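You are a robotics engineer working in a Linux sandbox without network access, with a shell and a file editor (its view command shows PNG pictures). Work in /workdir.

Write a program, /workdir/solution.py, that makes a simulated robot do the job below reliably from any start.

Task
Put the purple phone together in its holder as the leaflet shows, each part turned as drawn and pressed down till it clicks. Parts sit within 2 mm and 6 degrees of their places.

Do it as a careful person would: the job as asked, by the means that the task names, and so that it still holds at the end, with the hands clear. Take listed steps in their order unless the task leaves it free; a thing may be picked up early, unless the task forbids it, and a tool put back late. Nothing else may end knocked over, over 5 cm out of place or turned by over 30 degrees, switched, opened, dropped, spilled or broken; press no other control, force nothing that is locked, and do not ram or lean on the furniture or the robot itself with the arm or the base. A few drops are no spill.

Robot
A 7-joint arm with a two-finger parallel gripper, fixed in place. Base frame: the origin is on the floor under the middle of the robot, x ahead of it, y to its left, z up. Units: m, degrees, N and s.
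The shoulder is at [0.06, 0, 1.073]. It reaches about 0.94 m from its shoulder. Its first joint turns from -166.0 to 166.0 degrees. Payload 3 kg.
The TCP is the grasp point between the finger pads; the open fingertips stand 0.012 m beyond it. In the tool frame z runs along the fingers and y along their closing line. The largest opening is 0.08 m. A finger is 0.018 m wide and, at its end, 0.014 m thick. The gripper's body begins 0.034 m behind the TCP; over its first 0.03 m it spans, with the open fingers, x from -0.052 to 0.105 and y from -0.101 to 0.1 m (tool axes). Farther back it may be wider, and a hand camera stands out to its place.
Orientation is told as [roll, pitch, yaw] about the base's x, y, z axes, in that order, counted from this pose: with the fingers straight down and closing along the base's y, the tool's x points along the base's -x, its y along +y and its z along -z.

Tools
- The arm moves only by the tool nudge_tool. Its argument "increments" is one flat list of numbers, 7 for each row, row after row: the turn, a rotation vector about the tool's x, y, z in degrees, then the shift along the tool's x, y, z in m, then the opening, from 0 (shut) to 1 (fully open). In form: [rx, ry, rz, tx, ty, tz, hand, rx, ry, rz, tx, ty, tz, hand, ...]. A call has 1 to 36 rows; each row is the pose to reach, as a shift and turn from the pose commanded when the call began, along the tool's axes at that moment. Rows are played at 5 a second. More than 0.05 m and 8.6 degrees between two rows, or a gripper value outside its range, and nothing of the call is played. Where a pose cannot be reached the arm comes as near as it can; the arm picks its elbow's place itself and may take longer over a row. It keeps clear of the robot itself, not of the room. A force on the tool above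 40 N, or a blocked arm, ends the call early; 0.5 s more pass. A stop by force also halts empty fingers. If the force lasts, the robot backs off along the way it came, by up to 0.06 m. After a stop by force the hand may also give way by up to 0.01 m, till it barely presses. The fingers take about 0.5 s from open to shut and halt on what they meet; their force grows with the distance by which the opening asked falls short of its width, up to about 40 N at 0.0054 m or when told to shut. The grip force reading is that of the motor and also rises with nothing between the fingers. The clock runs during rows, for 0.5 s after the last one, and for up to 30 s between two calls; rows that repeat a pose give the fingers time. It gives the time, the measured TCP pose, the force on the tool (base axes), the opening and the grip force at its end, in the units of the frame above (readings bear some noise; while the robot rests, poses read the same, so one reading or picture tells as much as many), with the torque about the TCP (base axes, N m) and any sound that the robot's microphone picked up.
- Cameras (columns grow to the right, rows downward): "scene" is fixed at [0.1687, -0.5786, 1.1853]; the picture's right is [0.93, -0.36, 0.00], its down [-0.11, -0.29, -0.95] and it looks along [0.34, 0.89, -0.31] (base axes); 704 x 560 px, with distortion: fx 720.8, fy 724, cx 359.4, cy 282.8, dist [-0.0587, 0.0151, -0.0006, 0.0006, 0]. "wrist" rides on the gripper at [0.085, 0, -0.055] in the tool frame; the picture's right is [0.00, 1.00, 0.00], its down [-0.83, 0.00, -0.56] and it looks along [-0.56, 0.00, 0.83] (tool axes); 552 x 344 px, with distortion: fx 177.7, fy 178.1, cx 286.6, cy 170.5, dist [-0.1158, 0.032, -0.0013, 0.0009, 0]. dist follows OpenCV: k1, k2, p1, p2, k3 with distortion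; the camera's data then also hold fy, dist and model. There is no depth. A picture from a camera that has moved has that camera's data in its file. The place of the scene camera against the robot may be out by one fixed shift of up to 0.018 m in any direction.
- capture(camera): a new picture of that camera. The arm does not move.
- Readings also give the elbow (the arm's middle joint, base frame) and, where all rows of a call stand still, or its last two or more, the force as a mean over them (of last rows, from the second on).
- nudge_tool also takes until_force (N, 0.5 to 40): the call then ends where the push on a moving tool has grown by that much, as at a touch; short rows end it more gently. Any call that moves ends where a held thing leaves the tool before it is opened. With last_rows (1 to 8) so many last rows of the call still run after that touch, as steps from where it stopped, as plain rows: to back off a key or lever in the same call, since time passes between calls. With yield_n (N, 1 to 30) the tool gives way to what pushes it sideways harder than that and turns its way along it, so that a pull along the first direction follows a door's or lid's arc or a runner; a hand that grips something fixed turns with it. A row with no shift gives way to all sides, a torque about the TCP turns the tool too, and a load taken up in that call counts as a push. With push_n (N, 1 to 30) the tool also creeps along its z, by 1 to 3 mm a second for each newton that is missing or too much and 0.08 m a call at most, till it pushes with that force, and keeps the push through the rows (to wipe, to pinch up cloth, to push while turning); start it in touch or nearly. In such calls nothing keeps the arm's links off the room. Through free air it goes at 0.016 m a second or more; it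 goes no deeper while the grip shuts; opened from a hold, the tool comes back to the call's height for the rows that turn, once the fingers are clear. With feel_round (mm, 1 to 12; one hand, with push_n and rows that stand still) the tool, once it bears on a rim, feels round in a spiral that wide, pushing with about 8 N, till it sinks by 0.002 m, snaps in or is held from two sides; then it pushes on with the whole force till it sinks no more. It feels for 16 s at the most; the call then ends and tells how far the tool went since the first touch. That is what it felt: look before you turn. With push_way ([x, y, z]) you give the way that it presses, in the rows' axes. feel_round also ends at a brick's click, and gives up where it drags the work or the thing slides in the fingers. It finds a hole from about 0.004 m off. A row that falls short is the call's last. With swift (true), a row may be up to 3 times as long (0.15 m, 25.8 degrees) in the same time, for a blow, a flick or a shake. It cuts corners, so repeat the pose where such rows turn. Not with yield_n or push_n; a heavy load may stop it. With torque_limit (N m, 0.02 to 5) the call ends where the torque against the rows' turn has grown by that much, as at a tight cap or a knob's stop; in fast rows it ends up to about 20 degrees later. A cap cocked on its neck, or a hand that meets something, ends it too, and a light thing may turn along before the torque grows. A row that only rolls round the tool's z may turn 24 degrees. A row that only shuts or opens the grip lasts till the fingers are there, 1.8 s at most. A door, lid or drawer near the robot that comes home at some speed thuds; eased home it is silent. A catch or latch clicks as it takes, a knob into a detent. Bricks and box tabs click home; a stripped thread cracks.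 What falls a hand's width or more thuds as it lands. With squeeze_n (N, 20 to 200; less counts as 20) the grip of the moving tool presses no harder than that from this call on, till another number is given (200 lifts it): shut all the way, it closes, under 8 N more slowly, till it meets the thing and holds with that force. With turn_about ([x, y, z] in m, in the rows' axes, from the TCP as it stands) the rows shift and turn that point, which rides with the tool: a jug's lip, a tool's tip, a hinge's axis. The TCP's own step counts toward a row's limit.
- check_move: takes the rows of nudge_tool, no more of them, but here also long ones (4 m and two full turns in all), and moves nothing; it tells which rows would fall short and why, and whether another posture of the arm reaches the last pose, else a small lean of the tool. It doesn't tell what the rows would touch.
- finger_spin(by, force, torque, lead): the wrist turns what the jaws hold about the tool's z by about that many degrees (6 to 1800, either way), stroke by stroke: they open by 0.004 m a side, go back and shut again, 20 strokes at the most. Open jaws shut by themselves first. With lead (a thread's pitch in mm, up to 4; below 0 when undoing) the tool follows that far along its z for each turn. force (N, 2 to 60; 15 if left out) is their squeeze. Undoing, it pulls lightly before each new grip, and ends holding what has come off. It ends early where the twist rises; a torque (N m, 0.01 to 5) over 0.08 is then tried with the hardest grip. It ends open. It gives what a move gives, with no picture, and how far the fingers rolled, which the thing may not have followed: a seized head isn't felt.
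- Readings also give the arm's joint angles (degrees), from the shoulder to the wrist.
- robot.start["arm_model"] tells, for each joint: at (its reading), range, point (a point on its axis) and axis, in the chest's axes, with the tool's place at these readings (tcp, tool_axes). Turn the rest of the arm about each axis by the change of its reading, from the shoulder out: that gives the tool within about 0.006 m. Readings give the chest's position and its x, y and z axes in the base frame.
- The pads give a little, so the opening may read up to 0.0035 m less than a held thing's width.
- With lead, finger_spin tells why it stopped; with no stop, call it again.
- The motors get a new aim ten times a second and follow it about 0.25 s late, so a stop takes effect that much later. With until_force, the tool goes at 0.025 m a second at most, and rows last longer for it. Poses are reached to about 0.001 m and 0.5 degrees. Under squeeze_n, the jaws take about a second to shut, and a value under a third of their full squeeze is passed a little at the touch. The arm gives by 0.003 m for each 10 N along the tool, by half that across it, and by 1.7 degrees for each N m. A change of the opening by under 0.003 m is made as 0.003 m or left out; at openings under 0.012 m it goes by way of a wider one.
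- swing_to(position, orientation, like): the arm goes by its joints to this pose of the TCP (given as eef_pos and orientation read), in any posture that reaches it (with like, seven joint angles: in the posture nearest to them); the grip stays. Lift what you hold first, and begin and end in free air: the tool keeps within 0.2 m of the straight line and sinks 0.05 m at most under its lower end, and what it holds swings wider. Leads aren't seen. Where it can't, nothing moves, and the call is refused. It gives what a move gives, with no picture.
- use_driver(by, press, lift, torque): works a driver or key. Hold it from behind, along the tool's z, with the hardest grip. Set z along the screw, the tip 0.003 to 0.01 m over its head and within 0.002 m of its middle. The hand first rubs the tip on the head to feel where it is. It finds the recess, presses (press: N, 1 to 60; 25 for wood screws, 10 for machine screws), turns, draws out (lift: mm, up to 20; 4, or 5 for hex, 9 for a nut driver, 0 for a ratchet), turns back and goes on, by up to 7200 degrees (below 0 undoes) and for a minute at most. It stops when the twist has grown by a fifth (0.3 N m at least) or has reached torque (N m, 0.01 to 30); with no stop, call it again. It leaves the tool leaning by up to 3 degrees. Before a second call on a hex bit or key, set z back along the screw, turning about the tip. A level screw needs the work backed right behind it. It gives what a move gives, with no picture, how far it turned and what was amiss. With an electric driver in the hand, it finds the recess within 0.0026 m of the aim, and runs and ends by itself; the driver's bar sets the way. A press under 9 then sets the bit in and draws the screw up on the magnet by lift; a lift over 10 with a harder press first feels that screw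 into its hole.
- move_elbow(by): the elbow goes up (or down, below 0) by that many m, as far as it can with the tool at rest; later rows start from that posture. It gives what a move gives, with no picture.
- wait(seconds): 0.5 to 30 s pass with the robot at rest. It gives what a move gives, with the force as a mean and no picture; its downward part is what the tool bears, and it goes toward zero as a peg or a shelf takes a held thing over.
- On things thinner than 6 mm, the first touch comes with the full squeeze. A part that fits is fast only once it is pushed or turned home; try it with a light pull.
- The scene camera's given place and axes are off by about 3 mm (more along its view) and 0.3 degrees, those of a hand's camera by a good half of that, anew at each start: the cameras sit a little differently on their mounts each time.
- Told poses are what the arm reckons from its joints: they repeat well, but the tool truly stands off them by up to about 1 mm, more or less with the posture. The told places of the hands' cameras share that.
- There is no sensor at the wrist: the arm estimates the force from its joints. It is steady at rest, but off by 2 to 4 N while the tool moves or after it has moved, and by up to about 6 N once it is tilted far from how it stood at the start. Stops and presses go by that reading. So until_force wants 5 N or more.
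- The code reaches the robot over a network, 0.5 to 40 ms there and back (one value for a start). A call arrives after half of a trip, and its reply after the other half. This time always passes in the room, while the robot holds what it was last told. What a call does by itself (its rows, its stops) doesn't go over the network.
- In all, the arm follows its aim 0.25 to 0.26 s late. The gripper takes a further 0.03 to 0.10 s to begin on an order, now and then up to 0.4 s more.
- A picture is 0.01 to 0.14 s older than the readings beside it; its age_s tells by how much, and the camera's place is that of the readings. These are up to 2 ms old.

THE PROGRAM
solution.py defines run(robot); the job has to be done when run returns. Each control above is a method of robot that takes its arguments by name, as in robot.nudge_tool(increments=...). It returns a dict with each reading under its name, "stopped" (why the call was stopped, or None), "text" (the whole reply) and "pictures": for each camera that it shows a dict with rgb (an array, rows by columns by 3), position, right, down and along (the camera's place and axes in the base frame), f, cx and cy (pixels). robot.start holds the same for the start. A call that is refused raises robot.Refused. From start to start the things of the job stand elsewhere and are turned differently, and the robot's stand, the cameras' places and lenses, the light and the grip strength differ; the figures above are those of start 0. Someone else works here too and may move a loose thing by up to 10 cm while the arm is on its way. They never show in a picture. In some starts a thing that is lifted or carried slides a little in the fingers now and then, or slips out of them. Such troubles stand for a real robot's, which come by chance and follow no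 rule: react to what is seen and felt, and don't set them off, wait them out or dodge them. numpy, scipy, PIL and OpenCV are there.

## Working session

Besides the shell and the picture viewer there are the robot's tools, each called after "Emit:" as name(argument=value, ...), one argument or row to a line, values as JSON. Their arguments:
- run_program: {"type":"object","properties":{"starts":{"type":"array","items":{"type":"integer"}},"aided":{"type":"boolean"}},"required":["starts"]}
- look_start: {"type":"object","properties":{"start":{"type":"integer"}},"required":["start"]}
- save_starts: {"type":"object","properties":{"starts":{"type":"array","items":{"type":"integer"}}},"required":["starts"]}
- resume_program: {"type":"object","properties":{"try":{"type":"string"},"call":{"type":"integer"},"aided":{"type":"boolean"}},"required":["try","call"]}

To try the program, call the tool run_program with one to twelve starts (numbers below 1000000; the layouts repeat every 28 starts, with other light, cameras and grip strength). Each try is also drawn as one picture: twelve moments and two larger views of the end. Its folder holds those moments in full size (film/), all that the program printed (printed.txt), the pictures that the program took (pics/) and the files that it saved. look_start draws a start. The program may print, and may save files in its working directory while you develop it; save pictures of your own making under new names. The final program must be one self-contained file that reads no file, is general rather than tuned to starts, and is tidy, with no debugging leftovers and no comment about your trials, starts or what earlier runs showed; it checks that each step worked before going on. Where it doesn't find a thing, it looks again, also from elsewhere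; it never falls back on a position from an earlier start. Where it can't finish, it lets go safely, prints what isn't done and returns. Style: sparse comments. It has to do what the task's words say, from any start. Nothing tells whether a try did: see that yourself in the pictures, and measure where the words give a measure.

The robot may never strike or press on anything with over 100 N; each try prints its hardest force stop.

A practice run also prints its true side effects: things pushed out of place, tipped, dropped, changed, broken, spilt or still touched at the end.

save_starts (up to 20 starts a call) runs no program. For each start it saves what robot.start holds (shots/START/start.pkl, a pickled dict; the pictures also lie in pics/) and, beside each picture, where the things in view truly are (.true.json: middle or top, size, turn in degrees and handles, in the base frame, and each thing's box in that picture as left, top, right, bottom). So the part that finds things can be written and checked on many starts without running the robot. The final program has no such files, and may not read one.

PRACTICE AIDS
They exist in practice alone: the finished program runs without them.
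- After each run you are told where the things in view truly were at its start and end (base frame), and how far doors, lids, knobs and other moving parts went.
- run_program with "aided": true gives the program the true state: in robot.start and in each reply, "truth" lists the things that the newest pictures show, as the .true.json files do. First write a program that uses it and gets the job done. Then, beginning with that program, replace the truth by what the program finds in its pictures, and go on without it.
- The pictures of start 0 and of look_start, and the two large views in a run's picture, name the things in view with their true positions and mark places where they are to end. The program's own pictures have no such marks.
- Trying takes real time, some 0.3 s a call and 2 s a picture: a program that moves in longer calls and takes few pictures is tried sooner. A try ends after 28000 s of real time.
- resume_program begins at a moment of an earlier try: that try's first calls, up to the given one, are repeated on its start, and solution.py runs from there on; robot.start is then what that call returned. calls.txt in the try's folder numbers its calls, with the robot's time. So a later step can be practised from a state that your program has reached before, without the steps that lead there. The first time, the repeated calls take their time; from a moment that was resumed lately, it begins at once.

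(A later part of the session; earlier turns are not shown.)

```bash
cd /workdir && for s in 3 5 7; do echo == $s; grep -h "^TRIAL\|>>" runs/025_start$s/printed.txt | grep -v "selfie\|battery" | cut -c6-; done
```

```text
== 3
 link_board land 0.15 tries 5 wt 5.2 wb 5.2 ez  0.13 dy  0.46 roll  0.1 | w  0.1 F 0.0 | w -1.2 F 18.7 tilt 11
 link_board land 0.3 tries 5 wt 5.2 wb 5.2 ez  0.23 dy -0.19 roll -0.1 | w  0.2 F 0.0 | w -1.0 F 18.3 tilt 2
 link_board land 0.45 tries 8 wt 5.5 wb 5.5 ez  0.23 dy -0.58 roll -0.1 | w  0.6 F 0.0 | w -0.8 F 18.3 tilt 4
 link_board land 0.15 tries 0 wt 5.2 wb 5.2 ez -0.17 dy  0.63 roll  0.2 | w  0.2 F 0.1 | w -1.0 F 17.8 tilt 0
 link_board land 0.3 tries 0 wt 5.2 wb 5.2 ez  0.43 dy -0.62 roll -0.1 | w  0.1 F 0.0 | w -1.0 F 18.5 tilt 0
 link_board land 0.45 tries 7 wt 5.5 wb 5.5 ez -0.17 dy -0.17 roll -0.0 | w  0.6 F 0.0 | w -1.1 F 18.7 tilt 6
 link_board land 0.15 tries 3 wt 5.2 wb 5.2 ez  0.03 dy  0.23 roll  0.0 | w  0.1 F 0.1 | w -1.0 F 19.2 tilt 6
 link_board land 0.3 tries 1 wt 5.2 wb 5.2 ez -0.07 dy  0.84 roll  0.1 | w  0.1 F 0.1 | w -1.3 F 19.3 tilt 17
 link_board land 0.45 tries 2 wt 5.5 wb 5.5 ez  0.73 dy -1.02 roll -0.2 | w  0.6 F 0.1 | w -1.1 F 17.9 tilt 7
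 link_board land 0.15 tries 6 wt 5.2 wb 5.2 ez -0.17 dy  0.34 roll -0.6 | w  0.1 F 0.1 | w -1.0 F 19.1 tilt 0
 link_board land 0.3 tries 0 wt 5.2 wb 5.2 ez  0.03 dy -0.49 roll -0.2 | w  0.1 F 0.1 | w -1.2 F 19.3 tilt 8
 link_board land 0.45 tries 5 wt 5.5 wb 5.5 ez  0.03 dy  0.12 roll  0.1 | w  0.5 F 0.1 | w -1.1 F 18.9 tilt 6
 link_board land 0.15 tries 1 wt 5.2 wb 5.2 ez  0.13 dy  0.21 roll -0.0 | w  0.1 F 0.0 | w -1.0 F 18.7 tilt 0
 link_board land 0.3 tries 0 wt 5.2 wb 5.2 ez -0.17 dy  0.02 roll -0.0 | w  0.1 F 0.0 | w -1.0 F 20.0 tilt 0
 link_board land 0.45 tries 5 wt 5.5 wb 5.5 ez  0.03 dy  0.01 roll -0.0 | w  0.6 F 0.1 | w -1.1 F 18.8 tilt 8
 link_board land 0.15 tries 2 wt 5.2 wb 5.2 ez -0.27 dy  0.29 roll  0.3 | w  0.2 F 0.1 | w -1.1 F 22.3 tilt 10
 link_board land 0.3 tries 1 wt 5.4 wb 5.4 ez  0.03 dy -0.30 roll -0.1 | w  0.3 F 0.0 | w -1.0 F 19.7 tilt 3
 link_board land 0.45 tries 4 wt 5.5 wb 5.5 ez -0.07 dy  0.30 roll  0.0 | w  0.5 F 0.1 | w -1.1 F 18.5 tilt 8
 square_shield land 0.15 tries 2 wt 5.1 wb 5.1 ez  0.06 dy  0.50 roll  0.2 | w  0.1 F 0.0 | w -0.9 F 17.7 tilt 0
 square_shield land 0.3 tries 2 wt 5.4 wb 5.4 ez  0.26 dy -0.39 roll -0.1 | w  0.5 F 0.0 | w -1.1 F 18.3 tilt 7
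 square_shield land 0.45 tries 5 wt 5.4 wb 5.4 ez  0.06 dy -0.25 roll -0.1 | w  0.4 F 0.1 | w -0.9 F 17.1 tilt 0
 square_shield land 0.15 tries 0 wt 5.1 wb 5.1 ez  0.06 dy -0.79 roll  0.1 | w  0.1 F 0.0 | w -0.9 F 17.1 tilt 0
 square_shield land 0.3 tries 5 wt 5.3 wb 5.3 ez  0.46 dy  0.82 roll  0.3 | w  0.2 F 0.0 | w -1.1 F 18.2 tilt 8
 square_shield land 0.45 tries 4 wt 5.4 wb 5.4 ez  0.06 dy  0.11 roll -0.0 | w  0.4 F 0.1 | w -0.9 F 18.5 tilt 0
 square_shield land 0.15 tries 0 wt 5.1 wb 5.1 ez -0.24 dy  0.10 roll  0.1 | w  0.1 F 0.0 | w -1.1 F 18.0 tilt 6
 square_shield land 0.3 tries 2 wt 5.2 wb 5.2 ez -0.24 dy -0.50 roll -0.2 | w  0.2 F 0.1 | w -0.9 F 17.5 tilt 0
 square_shield land 0.45 tries 8 wt 5.4 wb 5.4 ez -0.34 dy  0.67 roll  0.1 | w  0.5 F 0.1 | w -1.1 F 18.3 tilt 6
 square_shield land 0.15 tries 5 wt 5.2 wb 5.2 ez  0.16 dy -0.57 roll -0.3 | w  0.2 F 0.0 | w -0.9 F 18.2 tilt 5
 square_shield land 0.3 tries 5 wt 5.3 wb 5.3 ez  0.16 dy  0.14 roll -0.2 | w  0.2 F 0.1 | w -1.1 F 18.4 tilt 5
 square_shield land 0.45 tries 6 wt 5.3 wb 5.3 ez -0.44 dy  0.78 roll  0.2 | w  0.2 F 0.1 | w -0.9 F 17.7 tilt 0
 square_shield land 0.15 tries 0 wt 5.1 wb 5.1 ez -0.44 dy -1.07 roll -0.2 | w  0.1 F 0.0 | w -5.6 F 18.6 tilt 63
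 long_shield land 0.15 tries 5 wt 5.2 wb 5.2 ez  0.03 dy  0.16 roll  0.0 | w  0.2 F 0.0 | w -0.9 F 17.7 tilt 0
 long_shield land 0.3 tries 2 wt 5.3 wb 5.3 ez -0.27 dy -0.09 roll -0.1 | w  0.3 F 0.0 | w -1.1 F 22.6 tilt 4
 long_shield land 0.45 tries 5 wt 5.4 wb 5.4 ez  0.03 dy  0.08 roll  0.1 | w  0.3 F 0.1 | w -1.2 F 19.1 tilt 5
 long_shield land 0.15 tries 14 wt 5.2 wb 5.2 ez -0.27 dy -0.13 roll -0.1 | w  0.2 F 0.1 | w -1.2 F 18.6 tilt 8
 long_shield land 0.3 tries 7 wt 5.2 wb 5.2 ez -0.27 dy -0.33 roll -0.1 | w  0.1 F 0.1 | w -0.9 F 17.5 tilt 0
 long_shield land 0.45 tries 2 wt 5.5 wb 5.5 ez -0.17 dy -0.02 roll -0.1 | w  0.6 F 0.0 | w -1.2 F 19.6 tilt 11
 long_shield land 0.15 tries 3 wt 5.2 wb 5.2 ez  0.23 dy  0.48 roll  0.4 | w  0.1 F 0.0 | w -0.9 F 18.2 tilt 0
 long_shield land 0.3 tries 7 wt 5.3 wb 5.3 ez -0.07 dy -0.04 roll -0.2 | w  0.3 F 0.1 | w -1.2 F 19.6 tilt 8
 long_shield land 0.45 tries 5 wt 5.5 wb 5.5 ez  0.13 dy -0.16 roll  0.1 | w  0.6 F 0.1 | w -1.2 F 19.4 tilt 10
 long_shield land 0.15 tries 7 wt 5.2 wb 5.2 ez  0.13 dy -0.06 roll -0.1 | w  0.1 F 0.1 | w -0.9 F 18.7 tilt 0
 long_shield land 0.3 tries 10 wt 5.4 wb 5.4 ez -0.27 dy -0.16 roll -0.1 | w  0.3 F 0.0 | w -1.2 F 19.5 tilt 9
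 long_shield land 0.45 tries 8 wt 5.3 wb 5.3 ez -0.27 dy -0.03 roll -0.2 | w  0.3 F 0.1 | w -1.2 F 20.6 tilt 8
 port_board land 0.15 tries 1 wt 5.1 wb 5.1 ez  0.13 dy -0.04 roll  0.2 | w  0.0 F 0.1 | w -1.1 F 17.2 tilt 10
 port_board land 0.3 tries 3 wt 5.2 wb 5.2 ez -0.08 dy -0.29 roll -0.1 | w  0.2 F 0.1 | w -0.8 F 18.0 tilt 3
 port_board land 0.45 tries 10 wt 5.4 wb 5.4 ez  0.12 dy  0.57 roll -0.1 | w  0.4 F 0.0 | w -0.8 F 17.9 tilt 0
 port_board land 0.15 tries 0 wt 5.2 wb 5.2 ez -0.17 dy -0.05 roll  0.4 | w  0.2 F 0.1 | w -0.8 F 17.9 tilt 3
 port_board land 0.3 tries 0 wt 5.2 wb 5.2 ez  0.32 dy -0.10 roll  0.2 | w  0.2 F 0.1 | w -0.8 F 17.6 tilt 0
 port_board land 0.45 tries 9 wt 5.3 wb 5.3 ez  0.23 dy -0.66 roll -0.1 | w  0.2 F 0.0 | w -0.8 F 18.5 tilt 4
 port_board land 0.15 tries 0 wt 5.2 wb 5.2 ez  0.02 dy  0.45 roll -0.1 | w  0.2 F 0.0 | w -0.8 F 18.1 tilt 3
 port_board land 0.3 tries 0 wt 5.2 wb 5.2 ez  0.22 dy  0.06 roll -0.1 | w  0.2 F 0.2 | w -0.7 F 17.5 tilt 0
 port_board land 0.45 tries 1 wt 5.4 wb 5.4 ez  0.22 dy -0.67 roll -0.1 | w  0.5 F 0.1 | w -0.8 F 17.3 tilt 4
 micro_sim land 0.15 tries 10 wt 5.2 wb 5.2 ez -0.28 dy  0.28 roll  0.1 | w  0.1 F 0.1 | w -1.5 F 20.4 tilt 11
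 micro_sim land 0.3 tries 2 wt 5.2 wb 5.2 ez -0.18 dy -0.21 roll  0.0 | w  0.2 F 0.0 | w -1.1 F 18.1 tilt 4
 micro_sim land 0.45 tries 2 wt 5.5 wb 5.5 ez  0.52 dy  0.06 roll  0.0 | w  0.5 F 0.1 | w -12.0 F 36.4 tilt 87
 memory_card land 0.15 tries 10 wt 5.0 wb 5.0 ez  0.51 dy -0.04 roll  0.1 | w  0.1 F 0.1 | w -1.1 F 21.2 tilt 0
 memory_card land 0.3 tries 10 wt 5.3 wb 5.3 ez -0.29 dy  0.01 roll  0.0 | w  0.3 F 0.1 | w -1.4 F 23.1 tilt 6
 memory_card land 0.45 tries 5 wt 5.5 wb 5.5 ez  0.11 dy -0.17 roll  0.0 | w  0.4 F 0.0 | w -1.1 F 21.0 tilt 0
 memory_card land 0.15 tries 10 wt 5.1 wb 5.1 ez -0.09 dy -0.07 roll -0.1 | w  0.1 F 0.1 | w -1.5 F 23.0 tilt 8
   >> stopped in row 1: the force on the tool passed its limit at 40 N (the readings are from after the stop); the commanded pose is now the measured one None [] [-20.2, 24.9, 14.8, 143.8, -26.7, 13.2, -63.5]
 memory_card land 0.3 tries 7 wt 5.3 wb 5.3 ez  0.41 dy  0.10 roll  0.2 | w  0.3 F 0.0 | w -10.2 F 4.8 tilt 90
 coin_motor land 0.15 tries 8 wt 5.3 wb 5.3 ez  0.32 dy -0.33 roll -0.1 | w -0.4 F 0.0 | w -5.4 F 19.1 tilt 91
 camera_bezel land 0.15 tries 2 wt 5.2 wb 5.2 ez  0.03 dy -0.09 roll -0.2 | w  0.2 F 0.2 | w -0.9 F 17.6 tilt None
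 charging_coil land 0.15 tries 2 wt 5.2 wb 5.2 ez  0.02 dy  0.37 roll -0.1 | w  0.4 F 1.0 | w -0.5 F 17.8 tilt None
== 5
 link_board land 0.15 tries 4 wt 5.2 wb 5.2 ez  0.20 dy -0.15 roll  0.5 | w  0.1 F 0.0 | w -1.0 F 18.2 tilt 180
 square_shield land 0.15 tries 0 wt 5.1 wb 5.1 ez  0.00 dy -0.11 roll  0.1 | w  0.1 F 0.0 | w -0.8 F 18.4 tilt 0
 square_shield land 0.3 tries 2 wt 5.3 wb 5.3 ez  0.00 dy  0.11 roll -0.4 | w  0.3 F 0.1 | w -0.8 F 18.0 tilt 0
 square_shield land 0.45 tries 8 wt 5.5 wb 5.5 ez  0.20 dy  0.01 roll -0.1 | w  0.4 F 0.1 | w -0.8 F 18.4 tilt 1
 square_shield land 0.15 tries 0 wt 5.1 wb 5.1 ez -0.20 dy -0.18 roll  0.1 | w  0.1 F 0.0 | w -0.8 F 18.3 tilt 0
 square_shield land 0.3 tries 15 wt 5.1 wb 5.1 ez  0.50 dy  0.44 roll  0.0 | w  0.1 F 0.1 | w -0.8 F 17.3 tilt 0
 square_shield land 0.45 tries 5 wt 5.5 wb 5.5 ez -0.50 dy  0.11 roll -0.2 | w  0.4 F 0.1 | w -0.8 F 18.8 tilt 0
 square_shield land 0.15 tries 0 wt 5.1 wb 5.1 ez  0.30 dy -1.01 roll -0.1 | w  0.1 F 0.1 | w -0.8 F 18.4 tilt 0
 square_shield land 0.3 tries 5 wt 5.3 wb 5.3 ez -0.40 dy  0.56 roll -0.1 | w  0.3 F 0.0 | w -1.2 F 18.8 tilt 7
 square_shield land 0.45 tries 1 wt 5.5 wb 5.5 ez -0.30 dy  0.07 roll -0.1 | w  0.4 F 0.0 | w -0.8 F 18.7 tilt 4
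 square_shield land 0.15 tries 2 wt 5.1 wb 5.1 ez -0.20 dy  0.17 roll  0.4 | w  0.3 F 0.2 | w -0.8 F 18.7 tilt 3
 square_shield land 0.3 tries 15 wt 5.1 wb 5.1 ez -0.10 dy  0.02 roll  0.0 | w  0.1 F 0.1 | w -0.8 F 17.7 tilt 0
 square_shield land 0.45 tries 2 wt 5.5 wb 5.5 ez  0.40 dy  0.07 roll -0.0 | w  0.4 F 0.0 | w -0.8 F 18.4 tilt 0
 square_shield land 0.15 tries 0 wt 5.1 wb 5.1 ez -0.10 dy  0.21 roll  0.0 | w  0.1 F 0.0 | w -0.8 F 17.9 tilt 0
 square_shield land 0.3 tries 17 wt 5.3 wb 5.3 ez -0.60 dy -0.71 roll  0.0 | w  0.3 F 0.1 | w -0.8 F 19.1 tilt 0
 square_shield land 0.45 tries 8 wt 5.5 wb 5.5 ez  0.20 dy  0.14 roll -0.0 | w  0.4 F 0.0 | w -0.8 F 19.4 tilt 1
 square_shield land 0.15 tries 0 wt 5.1 wb 5.1 ez -0.10 dy  0.35 roll  0.0 | w  0.1 F 0.1 | w -0.8 F 18.0 tilt 0
 square_shield land 0.3 tries 20 wt 5.3 wb 5.3 ez -0.10 dy -0.14 roll  0.0 | w  0.3 F 0.1 | w -0.8 F 17.7 tilt 0
 square_shield land 0.45 tries 4 wt 5.5 wb 5.5 ez  0.00 dy -0.28 roll  0.0 | w  0.4 F 0.0 | w -0.8 F 18.1 tilt 0
 long_shield land 0.15 tries 0 wt 5.1 wb 5.1 ez  0.00 dy -0.66 roll  0.0 | w  0.1 F 0.2 | w -1.0 F 18.2 tilt 8
 long_shield land 0.3 tries 9 wt 5.3 wb 5.3 ez  0.20 dy  0.56 roll -0.0 | w  0.2 F 0.1 | w -1.2 F 22.0 tilt 8
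 long_shield land 0.45 tries 8 wt 5.5 wb 5.5 ez  0.20 dy -0.16 roll  0.1 | w  0.4 F 0.0 | w -1.0 F 18.8 tilt 8
 long_shield land 0.15 tries 1 wt 5.1 wb 5.1 ez  0.00 dy  0.45 roll  0.0 | w  0.1 F 0.1 | w -1.0 F 17.7 tilt 0
 long_shield land 0.3 tries 5 wt 5.3 wb 5.3 ez  0.10 dy  0.05 roll  0.1 | w  0.2 F 0.0 | w -0.8 F 17.7 tilt 1
 long_shield land 0.45 tries 8 wt 5.6 wb 5.6 ez  0.10 dy -0.29 roll -0.2 | w  0.6 F 0.1 | w -10.6 F 20.7 tilt 88
 port_board land 0.15 tries 6 wt 5.3 wb 5.3 ez  0.10 dy -0.33 roll  0.1 | w  0.2 F 0.1 | w -0.7 F 17.3 tilt 0
 port_board land 0.3 tries 0 wt 5.3 wb 5.3 ez -0.30 dy  1.06 roll  0.1 | w  0.2 F 0.0 | w -0.7 F 18.2 tilt 2
 port_board land 0.45 tries 6 wt 5.5 wb 5.5 ez  0.20 dy -0.35 roll  0.1 | w  0.4 F 0.2 | w -0.8 F 18.6 tilt 1
 port_board land 0.15 tries 1 wt 5.1 wb 5.1 ez  0.00 dy -0.58 roll -0.5 | w  0.1 F 0.0 | w -0.7 F 18.2 tilt 0
 port_board land 0.3 tries 0 wt 5.3 wb 5.3 ez -0.10 dy  0.18 roll  0.0 | w  0.2 F 0.0 | w -0.8 F 18.3 tilt 3
 port_board land 0.45 tries 5 wt 5.3 wb 5.3 ez -0.30 dy -0.22 roll  0.0 | w  0.2 F 0.0 | w -0.8 F 18.6 tilt 3
 port_board land 0.15 tries 6 wt 5.3 wb 5.3 ez  0.70 dy -0.11 roll -0.5 | w  0.2 F 0.1 | w -0.7 F 18.2 tilt 0
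 port_board land 0.3 tries 0 wt 5.3 wb 5.3 ez -0.40 dy  0.43 roll  0.2 | w  0.2 F 0.1 | w -0.8 F 17.6 tilt 3
 port_board land 0.45 tries 5 wt 5.3 wb 5.3 ez -0.50 dy -0.08 roll -0.5 | w  0.2 F 0.1 | w -0.8 F 17.5 tilt 0
 micro_sim land 0.15 tries 5 wt 5.1 wb 5.1 ez  0.00 dy -0.20 roll -0.2 | w  0.1 F 0.0 | w -1.0 F 18.2 tilt 0
 micro_sim land 0.3 tries 5 wt 5.3 wb 5.3 ez -0.60 dy -0.41 roll  0.4 | w  0.2 F 0.1 | w -1.0 F 18.3 tilt 2
 micro_sim land 0.45 tries 5 wt 5.3 wb 5.3 ez -0.30 dy  1.36 roll -0.0 | w  0.2 F 0.0 | w -1.4 F 18.1 tilt 9
 micro_sim land 0.15 tries 1 wt 5.1 wb 5.1 ez  0.00 dy -0.28 roll  0.3 | w  0.1 F 0.1 | w -1.0 F 18.3 tilt 0
 micro_sim land 0.3 tries 1 wt 5.3 wb 5.3 ez  0.20 dy  0.24 roll -0.2 | w  0.2 F 0.0 | w -1.0 F 19.5 tilt 2
 micro_sim land 0.45 tries 4 wt 5.5 wb 5.5 ez -0.60 dy -0.58 roll -0.1 | w  0.4 F 0.1 | w -1.0 F 18.3 tilt 4
 micro_sim land 0.15 tries 12 wt 5.1 wb 5.1 ez -0.40 dy -0.21 roll -0.1 | w  0.1 F 0.0 | w -1.0 F 17.8 tilt 0
 micro_sim land 0.3 tries 11 wt 5.3 wb 5.3 ez -0.20 dy -0.07 roll -0.1 | w  0.2 F 0.0 | w -1.0 F 17.8 tilt 2
 micro_sim land 0.45 tries 8 wt 5.6 wb 5.6 ez  0.00 dy -0.08 roll  0.3 | w  0.8 F 0.0 | w -1.0 F 18.0 tilt 1
 memory_card land 0.15 tries 9 wt 5.0 wb 5.0 ez -0.50 dy -0.02 roll  0.1 | w  0.0 F 0.1 | w -1.1 F 20.0 tilt 0
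 memory_card land 0.3 tries 18 wt 5.2 wb 5.2 ez  0.20 dy -0.26 roll  0.3 | w  0.2 F 0.0 | w -1.1 F 21.7 tilt 1
 memory_card land 0.45 tries 8 wt 5.6 wb 5.6 ez  0.00 dy -0.02 roll  0.1 | w  0.5 F 0.0 | w -1.1 F 20.5 tilt 2
 memory_card land 0.15 tries 6 wt 5.0 wb 5.0 ez  0.00 dy  0.57 roll -0.3 | w  0.0 F 0.2 | w -1.1 F 20.4 tilt 0
 memory_card land 0.3 tries 8 wt 5.2 wb 5.2 ez  0.20 dy -0.27 roll -0.0 | w  0.2 F 0.1 | w -1.5 F 22.7 tilt 7
 memory_card land 0.45 tries 2 wt 5.4 wb 5.4 ez -0.20 dy -0.26 roll -0.1 | w  0.3 F 0.1 | w -1.1 F 21.1 tilt 2
 memory_card land 0.15 tries 16 wt 5.0 wb 5.0 ez -0.20 dy  0.99 roll -0.1 | w  0.0 F 0.1 | w -3.3 F 28.6 tilt 93
 coin_motor land 0.15 tries 10 wt 5.0 wb 5.0 ez  0.20 dy -0.19 roll -0.1 | w  0.2 F 3.1 | w -0.7 F 23.0 tilt 14
 coin_motor land 0.3 tries 0 wt 5.2 wb 5.2 ez -0.10 dy  0.10 roll -0.2 | w -0.5 F 0.0 | w -8.3 F 0.0 tilt 90
 camera_bezel land 0.15 tries 5 wt 5.0 wb 5.0 ez  0.30 dy  0.38 roll -0.2 | w -0.1 F 0.9 | w -1.0 F 17.4 tilt None
 charging_coil land 0.15 tries 14 wt 5.2 wb 5.2 ez  0.57 dy  0.19 roll -0.0 | w  0.4 F 0.2 | w -0.5 F 18.0 tilt None
== 7
 link_board land 0.15 tries 8 wt 5.0 wb 5.0 ez  0.09 dy -0.08 roll -0.0 | w  0.2 F 0.2 | w -1.4 F 20.3 tilt 12
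 link_board land 0.3 tries 2 wt 5.4 wb 5.4 ez  0.29 dy -0.27 roll -0.0 | w  0.2 F 0.0 | w -1.4 F 20.1 tilt 6
 link_board land 0.45 tries 5 wt 5.4 wb 5.4 ez  0.19 dy -0.00 roll -0.0 | w  0.6 F 0.1 | w -1.0 F 17.4 tilt 7
 link_board land 0.15 tries 6 wt 5.0 wb 5.0 ez  0.39 dy -0.29 roll -0.0 | w  0.2 F 0.6 | w -1.0 F 20.4 tilt 8
 link_board land 0.3 tries 2 wt 5.4 wb 5.4 ez -0.11 dy  0.43 roll  0.0 | w  0.6 F 0.0 | w -1.0 F 17.4 tilt 7
 link_board land 0.45 tries 18 wt 5.4 wb 5.4 ez -0.01 dy  0.57 roll -0.0 | w  0.6 F 0.0 | w -1.4 F 20.9 tilt 6
 link_board land 0.15 tries 7 wt 5.0 wb 5.0 ez  0.19 dy  0.42 roll -0.0 | w  0.2 F 0.1 | w -1.0 F 20.3 tilt 4
 link_board land 0.3 tries 3 wt 5.4 wb 5.4 ez -0.01 dy -0.82 roll -0.1 | w  0.6 F 0.1 | w -1.0 F 17.0 tilt 0
 link_board land 0.45 tries 9 wt 5.4 wb 5.4 ez  0.09 dy -0.29 roll -0.1 | w  0.2 F 0.0 | w -1.0 F 20.1 tilt 0
 link_board land 0.15 tries 5 wt 5.0 wb 5.0 ez -0.41 dy  0.33 roll -0.3 | w  0.2 F 0.1 | w -1.0 F 20.3 tilt 0
 link_board land 0.3 tries 5 wt 5.4 wb 5.4 ez  0.19 dy  0.24 roll -0.1 | w  0.2 F 0.0 | w -1.4 F 20.5 tilt 11
 link_board land 0.45 tries 5 wt 5.4 wb 5.4 ez -0.11 dy -0.26 roll  0.1 | w  0.2 F 0.1 | w -1.0 F 16.8 tilt 7
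 link_board land 0.15 tries 5 wt 5.0 wb 5.0 ez  0.09 dy  0.28 roll  0.1 | w  0.2 F 0.2 | w -1.4 F 20.2 tilt 11
 link_board land 0.3 tries 2 wt 5.4 wb 5.4 ez  0.39 dy -0.27 roll  0.1 | w  0.6 F 0.0 | w -1.0 F 21.2 tilt 5
 link_board land 0.45 tries 3 wt 5.4 wb 5.4 ez -0.31 dy  0.48 roll -0.2 | w  0.2 F 0.1 | w -1.0 F 20.4 tilt 6
 link_board land 0.15 tries 5 wt 5.0 wb 5.0 ez  0.49 dy -0.36 roll -0.2 | w  0.2 F 0.1 | w -1.0 F 19.7 tilt 0
 link_board land 0.3 tries 3 wt 5.4 wb 5.4 ez -0.01 dy  0.01 roll  0.1 | w  0.6 F 0.1 | w -1.0 F 21.3 tilt 0
 link_board land 0.45 tries 11 wt 5.4 wb 5.4 ez  0.09 dy -0.07 roll  0.1 | w  0.2 F 0.0 | w -1.0 F 17.0 tilt 4
 square_shield land 0.15 tries 6 wt 5.0 wb 5.0 ez  0.22 dy -0.01 roll -0.1 | w -0.2 F 0.9 | w -1.0 F 20.3 tilt 3
 square_shield land 0.3 tries 6 wt 5.4 wb 5.4 ez  0.12 dy  0.19 roll  0.0 | w  0.2 F 0.1 | w -1.0 F 16.6 tilt 5
 square_shield land 0.45 tries 7 wt 5.4 wb 5.4 ez -0.48 dy -0.54 roll -0.1 | w  0.2 F 0.0 | w -1.4 F 20.5 tilt 7
 square_shield land 0.15 tries 6 wt 5.0 wb 5.0 ez -0.58 dy  0.03 roll -0.2 | w  0.2 F 1.0 | w -1.4 F 20.3 tilt 5
 square_shield land 0.3 tries 8 wt 5.4 wb 5.4 ez -0.18 dy  0.06 roll -0.2 | w  0.6 F 0.0 | w -1.0 F 21.3 tilt 0
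 square_shield land 0.45 tries 2 wt 5.4 wb 5.4 ez -0.68 dy  0.18 roll  0.0 | w  0.2 F 0.0 | w -1.0 F 21.2 tilt 1
 square_shield land 0.15 tries 5 wt 5.0 wb 5.0 ez -0.38 dy -0.65 roll  0.0 | w -0.2 F 0.3 | w -1.4 F 19.9 tilt 13
 square_shield land 0.3 tries 3 wt 5.4 wb 5.4 ez  0.62 dy  0.92 roll  0.0 | w  0.2 F 0.0 | w -1.0 F 21.3 tilt 5
 square_shield land 0.45 tries 11 wt 5.4 wb 5.4 ez  0.03 dy -0.31 roll  0.2 | w  0.6 F 0.1 | w -1.0 F 20.1 tilt 0
 square_shield land 0.15 tries 8 wt 5.0 wb 5.0 ez -0.08 dy -0.20 roll  0.1 | w  0.2 F 0.0 | w -1.0 F 19.7 tilt 0
 square_shield land 0.3 tries 5 wt 5.4 wb 5.4 ez  0.13 dy  0.92 roll -0.2 | w  0.2 F 0.1 | w -1.4 F 20.2 tilt 5
 square_shield land 0.45 tries 7 wt 5.4 wb 5.4 ez  0.32 dy -0.97 roll -0.3 | w  0.6 F 0.0 | w -1.4 F 20.9 tilt 6
 square_shield land 0.15 tries 7 wt 5.0 wb 5.0 ez  0.02 dy  0.69 roll  0.1 | w  0.2 F 0.2 | w -1.4 F 19.7 tilt 9
 square_shield land 0.3 tries 9 wt 5.4 wb 5.4 ez  0.32 dy -0.36 roll  0.1 | w  0.2 F 0.1 | w -1.0 F 17.3 tilt 6
 square_shield land 0.45 tries 2 wt 5.4 wb 5.4 ez  0.32 dy -0.07 roll  0.1 | w  0.6 F 0.1 | w -1.0 F 20.9 tilt 0
 square_shield land 0.15 tries 8 wt 5.0 wb 5.0 ez  0.02 dy  0.27 roll  0.1 | w  0.2 F 0.3 | w -1.4 F 19.3 tilt 5
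 square_shield land 0.3 tries 7 wt 5.4 wb 5.4 ez -0.08 dy -0.36 roll -0.2 | w  0.6 F 0.0 | w -1.0 F 21.5 tilt 5
 square_shield land 0.45 tries 4 wt 5.4 wb 5.4 ez -0.08 dy  0.22 roll -0.2 | w  0.2 F 0.0 | w -1.4 F 20.2 tilt 5
 long_shield land 0.15 tries 2 wt 5.2 wb 5.2 ez  0.17 dy  0.36 roll  0.3 | w  0.4 F 0.1 | w -1.2 F 20.7 tilt 7
 long_shield land 0.3 tries 5 wt 5.2 wb 5.2 ez  0.37 dy -0.19 roll -0.1 | w  0.4 F 0.0 | w -0.8 F 18.0 tilt 1
 long_shield land 0.45 tries 7 wt 5.6 wb 5.6 ez -0.13 dy -0.01 roll -0.1 | w  0.8 F 0.0 | w -0.8 F 17.6 tilt 0
 long_shield land 0.15 tries 0 wt 5.2 wb 5.2 ez  0.07 dy -0.34 roll -0.1 | w  0.0 F 0.2 | w -0.8 F 18.1 tilt 0
 long_shield land 0.3 tries 8 wt 5.2 wb 5.2 ez -0.33 dy -0.02 roll -0.1 | w  0.4 F 0.1 | w -0.8 F 18.0 tilt 1
 long_shield land 0.45 tries 6 wt 5.6 wb 5.6 ez -0.43 dy -0.12 roll  0.2 | w  0.4 F 0.0 | w -0.8 F 19.3 tilt 4
 long_shield land 0.15 tries 5 wt 5.2 wb 5.2 ez -0.13 dy  0.48 roll  0.2 | w  0.4 F 0.1 | w -0.8 F 18.1 tilt 1
 long_shield land 0.3 tries 13 wt 5.2 wb 5.2 ez  0.17 dy -0.00 roll -0.1 | w  0.4 F 0.0 | w -1.2 F 19.8 tilt 8
 long_shield land 0.45 tries 6 wt 5.6 wb 5.6 ez  0.07 dy  0.28 roll  0.3 | w  0.4 F 0.0 | w -0.8 F 18.6 tilt 3
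 long_shield land 0.15 tries 7 wt 5.2 wb 5.2 ez  0.17 dy -0.89 roll -0.2 | w  0.4 F 0.1 | w -1.2 F 21.8 tilt 9
 long_shield land 0.3 tries 2 wt 5.2 wb 5.2 ez -0.23 dy  0.25 roll  0.3 | w  0.4 F 0.1 | w -1.2 F 21.7 tilt 8
 long_shield land 0.45 tries 6 wt 5.6 wb 5.6 ez  0.07 dy  0.71 roll -0.1 | w  0.4 F 0.0 | w -1.2 F 19.6 tilt 6
 port_board land 0.15 tries 9 wt 5.3 wb 5.3 ez  0.01 dy  0.21 roll -0.2 | w  0.1 F 0.0 | w -0.7 F 17.5 tilt 3
 port_board land 0.3 tries 0 wt 5.3 wb 5.3 ez  0.31 dy -0.75 roll -0.2 | w  0.1 F 0.0 | w -0.7 F 16.5 tilt 3
 port_board land 0.45 tries 16 wt 5.3 wb 5.3 ez  0.31 dy  0.59 roll -0.1 | w  0.1 F 0.1 | w -0.7 F 16.8 tilt 3
 port_board land 0.15 tries 6 wt 5.3 wb 5.3 ez -0.09 dy  0.17 roll  0.1 | w  0.1 F 0.1 | w -0.7 F 20.1 tilt 0
 port_board land 0.3 tries 0 wt 5.3 wb 5.3 ez  0.31 dy  0.16 roll  0.1 | w  0.1 F 0.0 | w -0.7 F 17.4 tilt 0
 port_board land 0.45 tries 6 wt 5.3 wb 5.3 ez  0.21 dy -0.55 roll -0.1 | w  0.1 F 0.1 | w -0.7 F 16.8 tilt 0
 port_board land 0.15 tries 9 wt 5.3 wb 5.3 ez -0.29 dy -0.44 roll -0.3 | w  0.1 F 0.0 | w -0.7 F 20.8 tilt 3
 port_board land 0.3 tries 3 wt 5.3 wb 5.3 ez  0.01 dy  0.52 roll  0.0 | w  0.1 F 0.0 | w -0.7 F 16.8 tilt 3
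 port_board land 0.45 tries 6 wt 5.3 wb 5.3 ez -0.09 dy -0.22 roll  0.0 | w  0.1 F 0.1 | w -0.7 F 20.3 tilt 0
 micro_sim land 0.15 tries 2 wt 5.2 wb 5.2 ez -0.04 dy -0.35 roll  0.3 | w  0.4 F 0.0 | w -1.6 F 19.7 tilt 7
 micro_sim land 0.3 tries 8 wt 5.2 wb 5.2 ez  0.36 dy  0.38 roll -0.2 | w  0.0 F 0.2 | w -1.6 F 21.6 tilt 9
 micro_sim land 0.45 tries 0 wt 4.4 wb 4.4 ez -0.04 dy -0.20 roll  0.1 | w -0.4 F 0.3 | w -1.6 F 21.9 tilt 14
 micro_sim land 0.15 tries 0 wt 5.2 wb 5.2 ez -0.14 dy  0.11 roll  0.0 | w  0.4 F 0.0 | w -1.2 F 17.1 tilt 5
 micro_sim land 0.3 tries 2 wt 5.2 wb 5.2 ez -0.34 dy -0.10 roll -0.0 | w  0.0 F 0.1 | w -0.8 F 17.9 tilt 0
 micro_sim land 0.45 tries 6 wt 5.6 wb 5.6 ez -0.14 dy -0.02 roll -0.1 | w  0.8 F 0.1 | w -1.6 F 18.4 tilt 15
 micro_sim land 0.15 tries 0 wt 5.2 wb 5.2 ez  0.16 dy  0.73 roll -0.2 | w  0.4 F 0.0 | w -1.2 F 20.1 tilt 3
 micro_sim land 0.3 tries 5 wt 5.2 wb 5.2 ez -0.04 dy -0.55 roll -0.1 | w  0.4 F 0.0 | w -0.8 F 18.7 tilt 0
 micro_sim land 0.45 tries 6 wt 5.6 wb 5.6 ez -0.04 dy -0.46 roll  0.2 | w  0.8 F 0.1 | w -1.2 F 21.7 tilt 1
 memory_card land 0.15 tries 8 wt 5.0 wb 5.0 ez  0.06 dy  0.05 roll  0.1 | w  0.2 F 0.1 | w -1.4 F 25.7 tilt 6
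 memory_card land 0.3 tries 2 wt 5.4 wb 5.4 ez  0.76 dy -0.28 roll  0.3 | w  0.6 F 0.0 | w -1.4 F 25.4 tilt 8
 memory_card land 0.45 tries 0 wt 5.4 wb 5.4 ez  0.26 dy  0.41 roll  0.3 | w  0.6 F 0.1 | w -1.4 F 25.2 tilt 6
 memory_card land 0.15 tries 5 wt 5.0 wb 5.0 ez -0.24 dy -0.17 roll  0.3 | w  0.2 F 0.0 | w -1.0 F 21.2 tilt 1
 memory_card land 0.3 tries 2 wt 5.4 wb 5.4 ez  0.36 dy  0.36 roll  0.2 | w  0.2 F 0.0 | w -1.0 F 22.3 tilt 0
 memory_card land 0.45 tries 14 wt 5.4 wb 5.4 ez -0.04 dy -0.52 roll -0.0 | w  0.2 F 0.1 | w -1.4 F 25.6 tilt 8
 memory_card land 0.15 tries 6 wt 5.0 wb 5.0 ez  0.26 dy -0.09 roll -0.0 | w -0.2 F 0.4 | w -1.0 F 18.2 tilt 4
 memory_card land 0.3 tries 17 wt 5.4 wb 5.4 ez  0.16 dy -0.03 roll -0.1 | w  0.2 F 0.1 | w -1.4 F 24.9 tilt 0
 memory_card land 0.45 tries 2 wt 5.4 wb 5.4 ez  0.06 dy  0.13 roll -0.1 | w  0.2 F 0.0 | w -1.4 F 24.4 tilt 0
 coin_motor land 0.15 tries 11 wt 5.0 wb 5.0 ez -0.23 dy  0.49 roll -0.3 | w  0.6 F 0.1 | w -1.4 F 18.5 tilt 0
 coin_motor land 0.3 tries 1 wt 5.4 wb 5.4 ez -0.33 dy -0.43 roll  0.1 | w  0.2 F 1.0 | w -1.4 F 23.2 tilt 1
 coin_motor land 0.45 tries 2 wt 5.4 wb 5.4 ez -0.03 dy  0.24 roll  0.0 | w  0.6 F 0.7 | w -1.0 F 22.3 tilt 16
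 coin_motor land 0.15 tries 6 wt 5.0 wb 5.0 ez -0.23 dy  0.58 roll -0.1 | w  1.0 F 0.1 | w -1.0 F 17.3 tilt 0
 coin_motor land 0.3 tries 5 wt 5.4 wb 5.4 ez -0.13 dy -0.63 roll -0.1 | w -0.2 F 0.0 | w -1.0 F 25.0 tilt 0
 coin_motor land 0.45 tries 2 wt 5.4 wb 5.4 ez  0.07 dy -0.47 roll  0.1 | w  0.2 F 0.0 | w -1.0 F 24.4 tilt 0
 coin_motor land 0.15 tries 6 wt 5.0 wb 5.0 ez -0.33 dy  0.96 roll  0.3 | w  1.0 F 0.1 | w -0.6 F 19.1 tilt 33
 coin_motor land 0.3 tries 0 wt 5.4 wb 5.4 ez -0.23 dy -0.44 roll -0.1 | w -0.2 F 0.9 | w -1.0 F 26.9 tilt 0
 coin_motor land 0.45 tries 4 wt 5.4 wb 5.4 ez  0.07 dy -0.75 roll -0.2 | w  0.2 F 0.0 | w -1.0 F 23.0 tilt 0
 camera_bezel land 0.15 tries 8 wt 5.0 wb 5.0 ez -0.26 dy  0.40 roll -0.1 | w -0.2 F 0.2 | w -1.0 F 20.0 tilt None
 charging_coil land 0.15 tries 23 wt 5.6 wb 5.6 ez  0.17 dy  0.67 roll  0.2 | w  0.4 F 0.0 | w -0.8 F 20.6 tilt None
```

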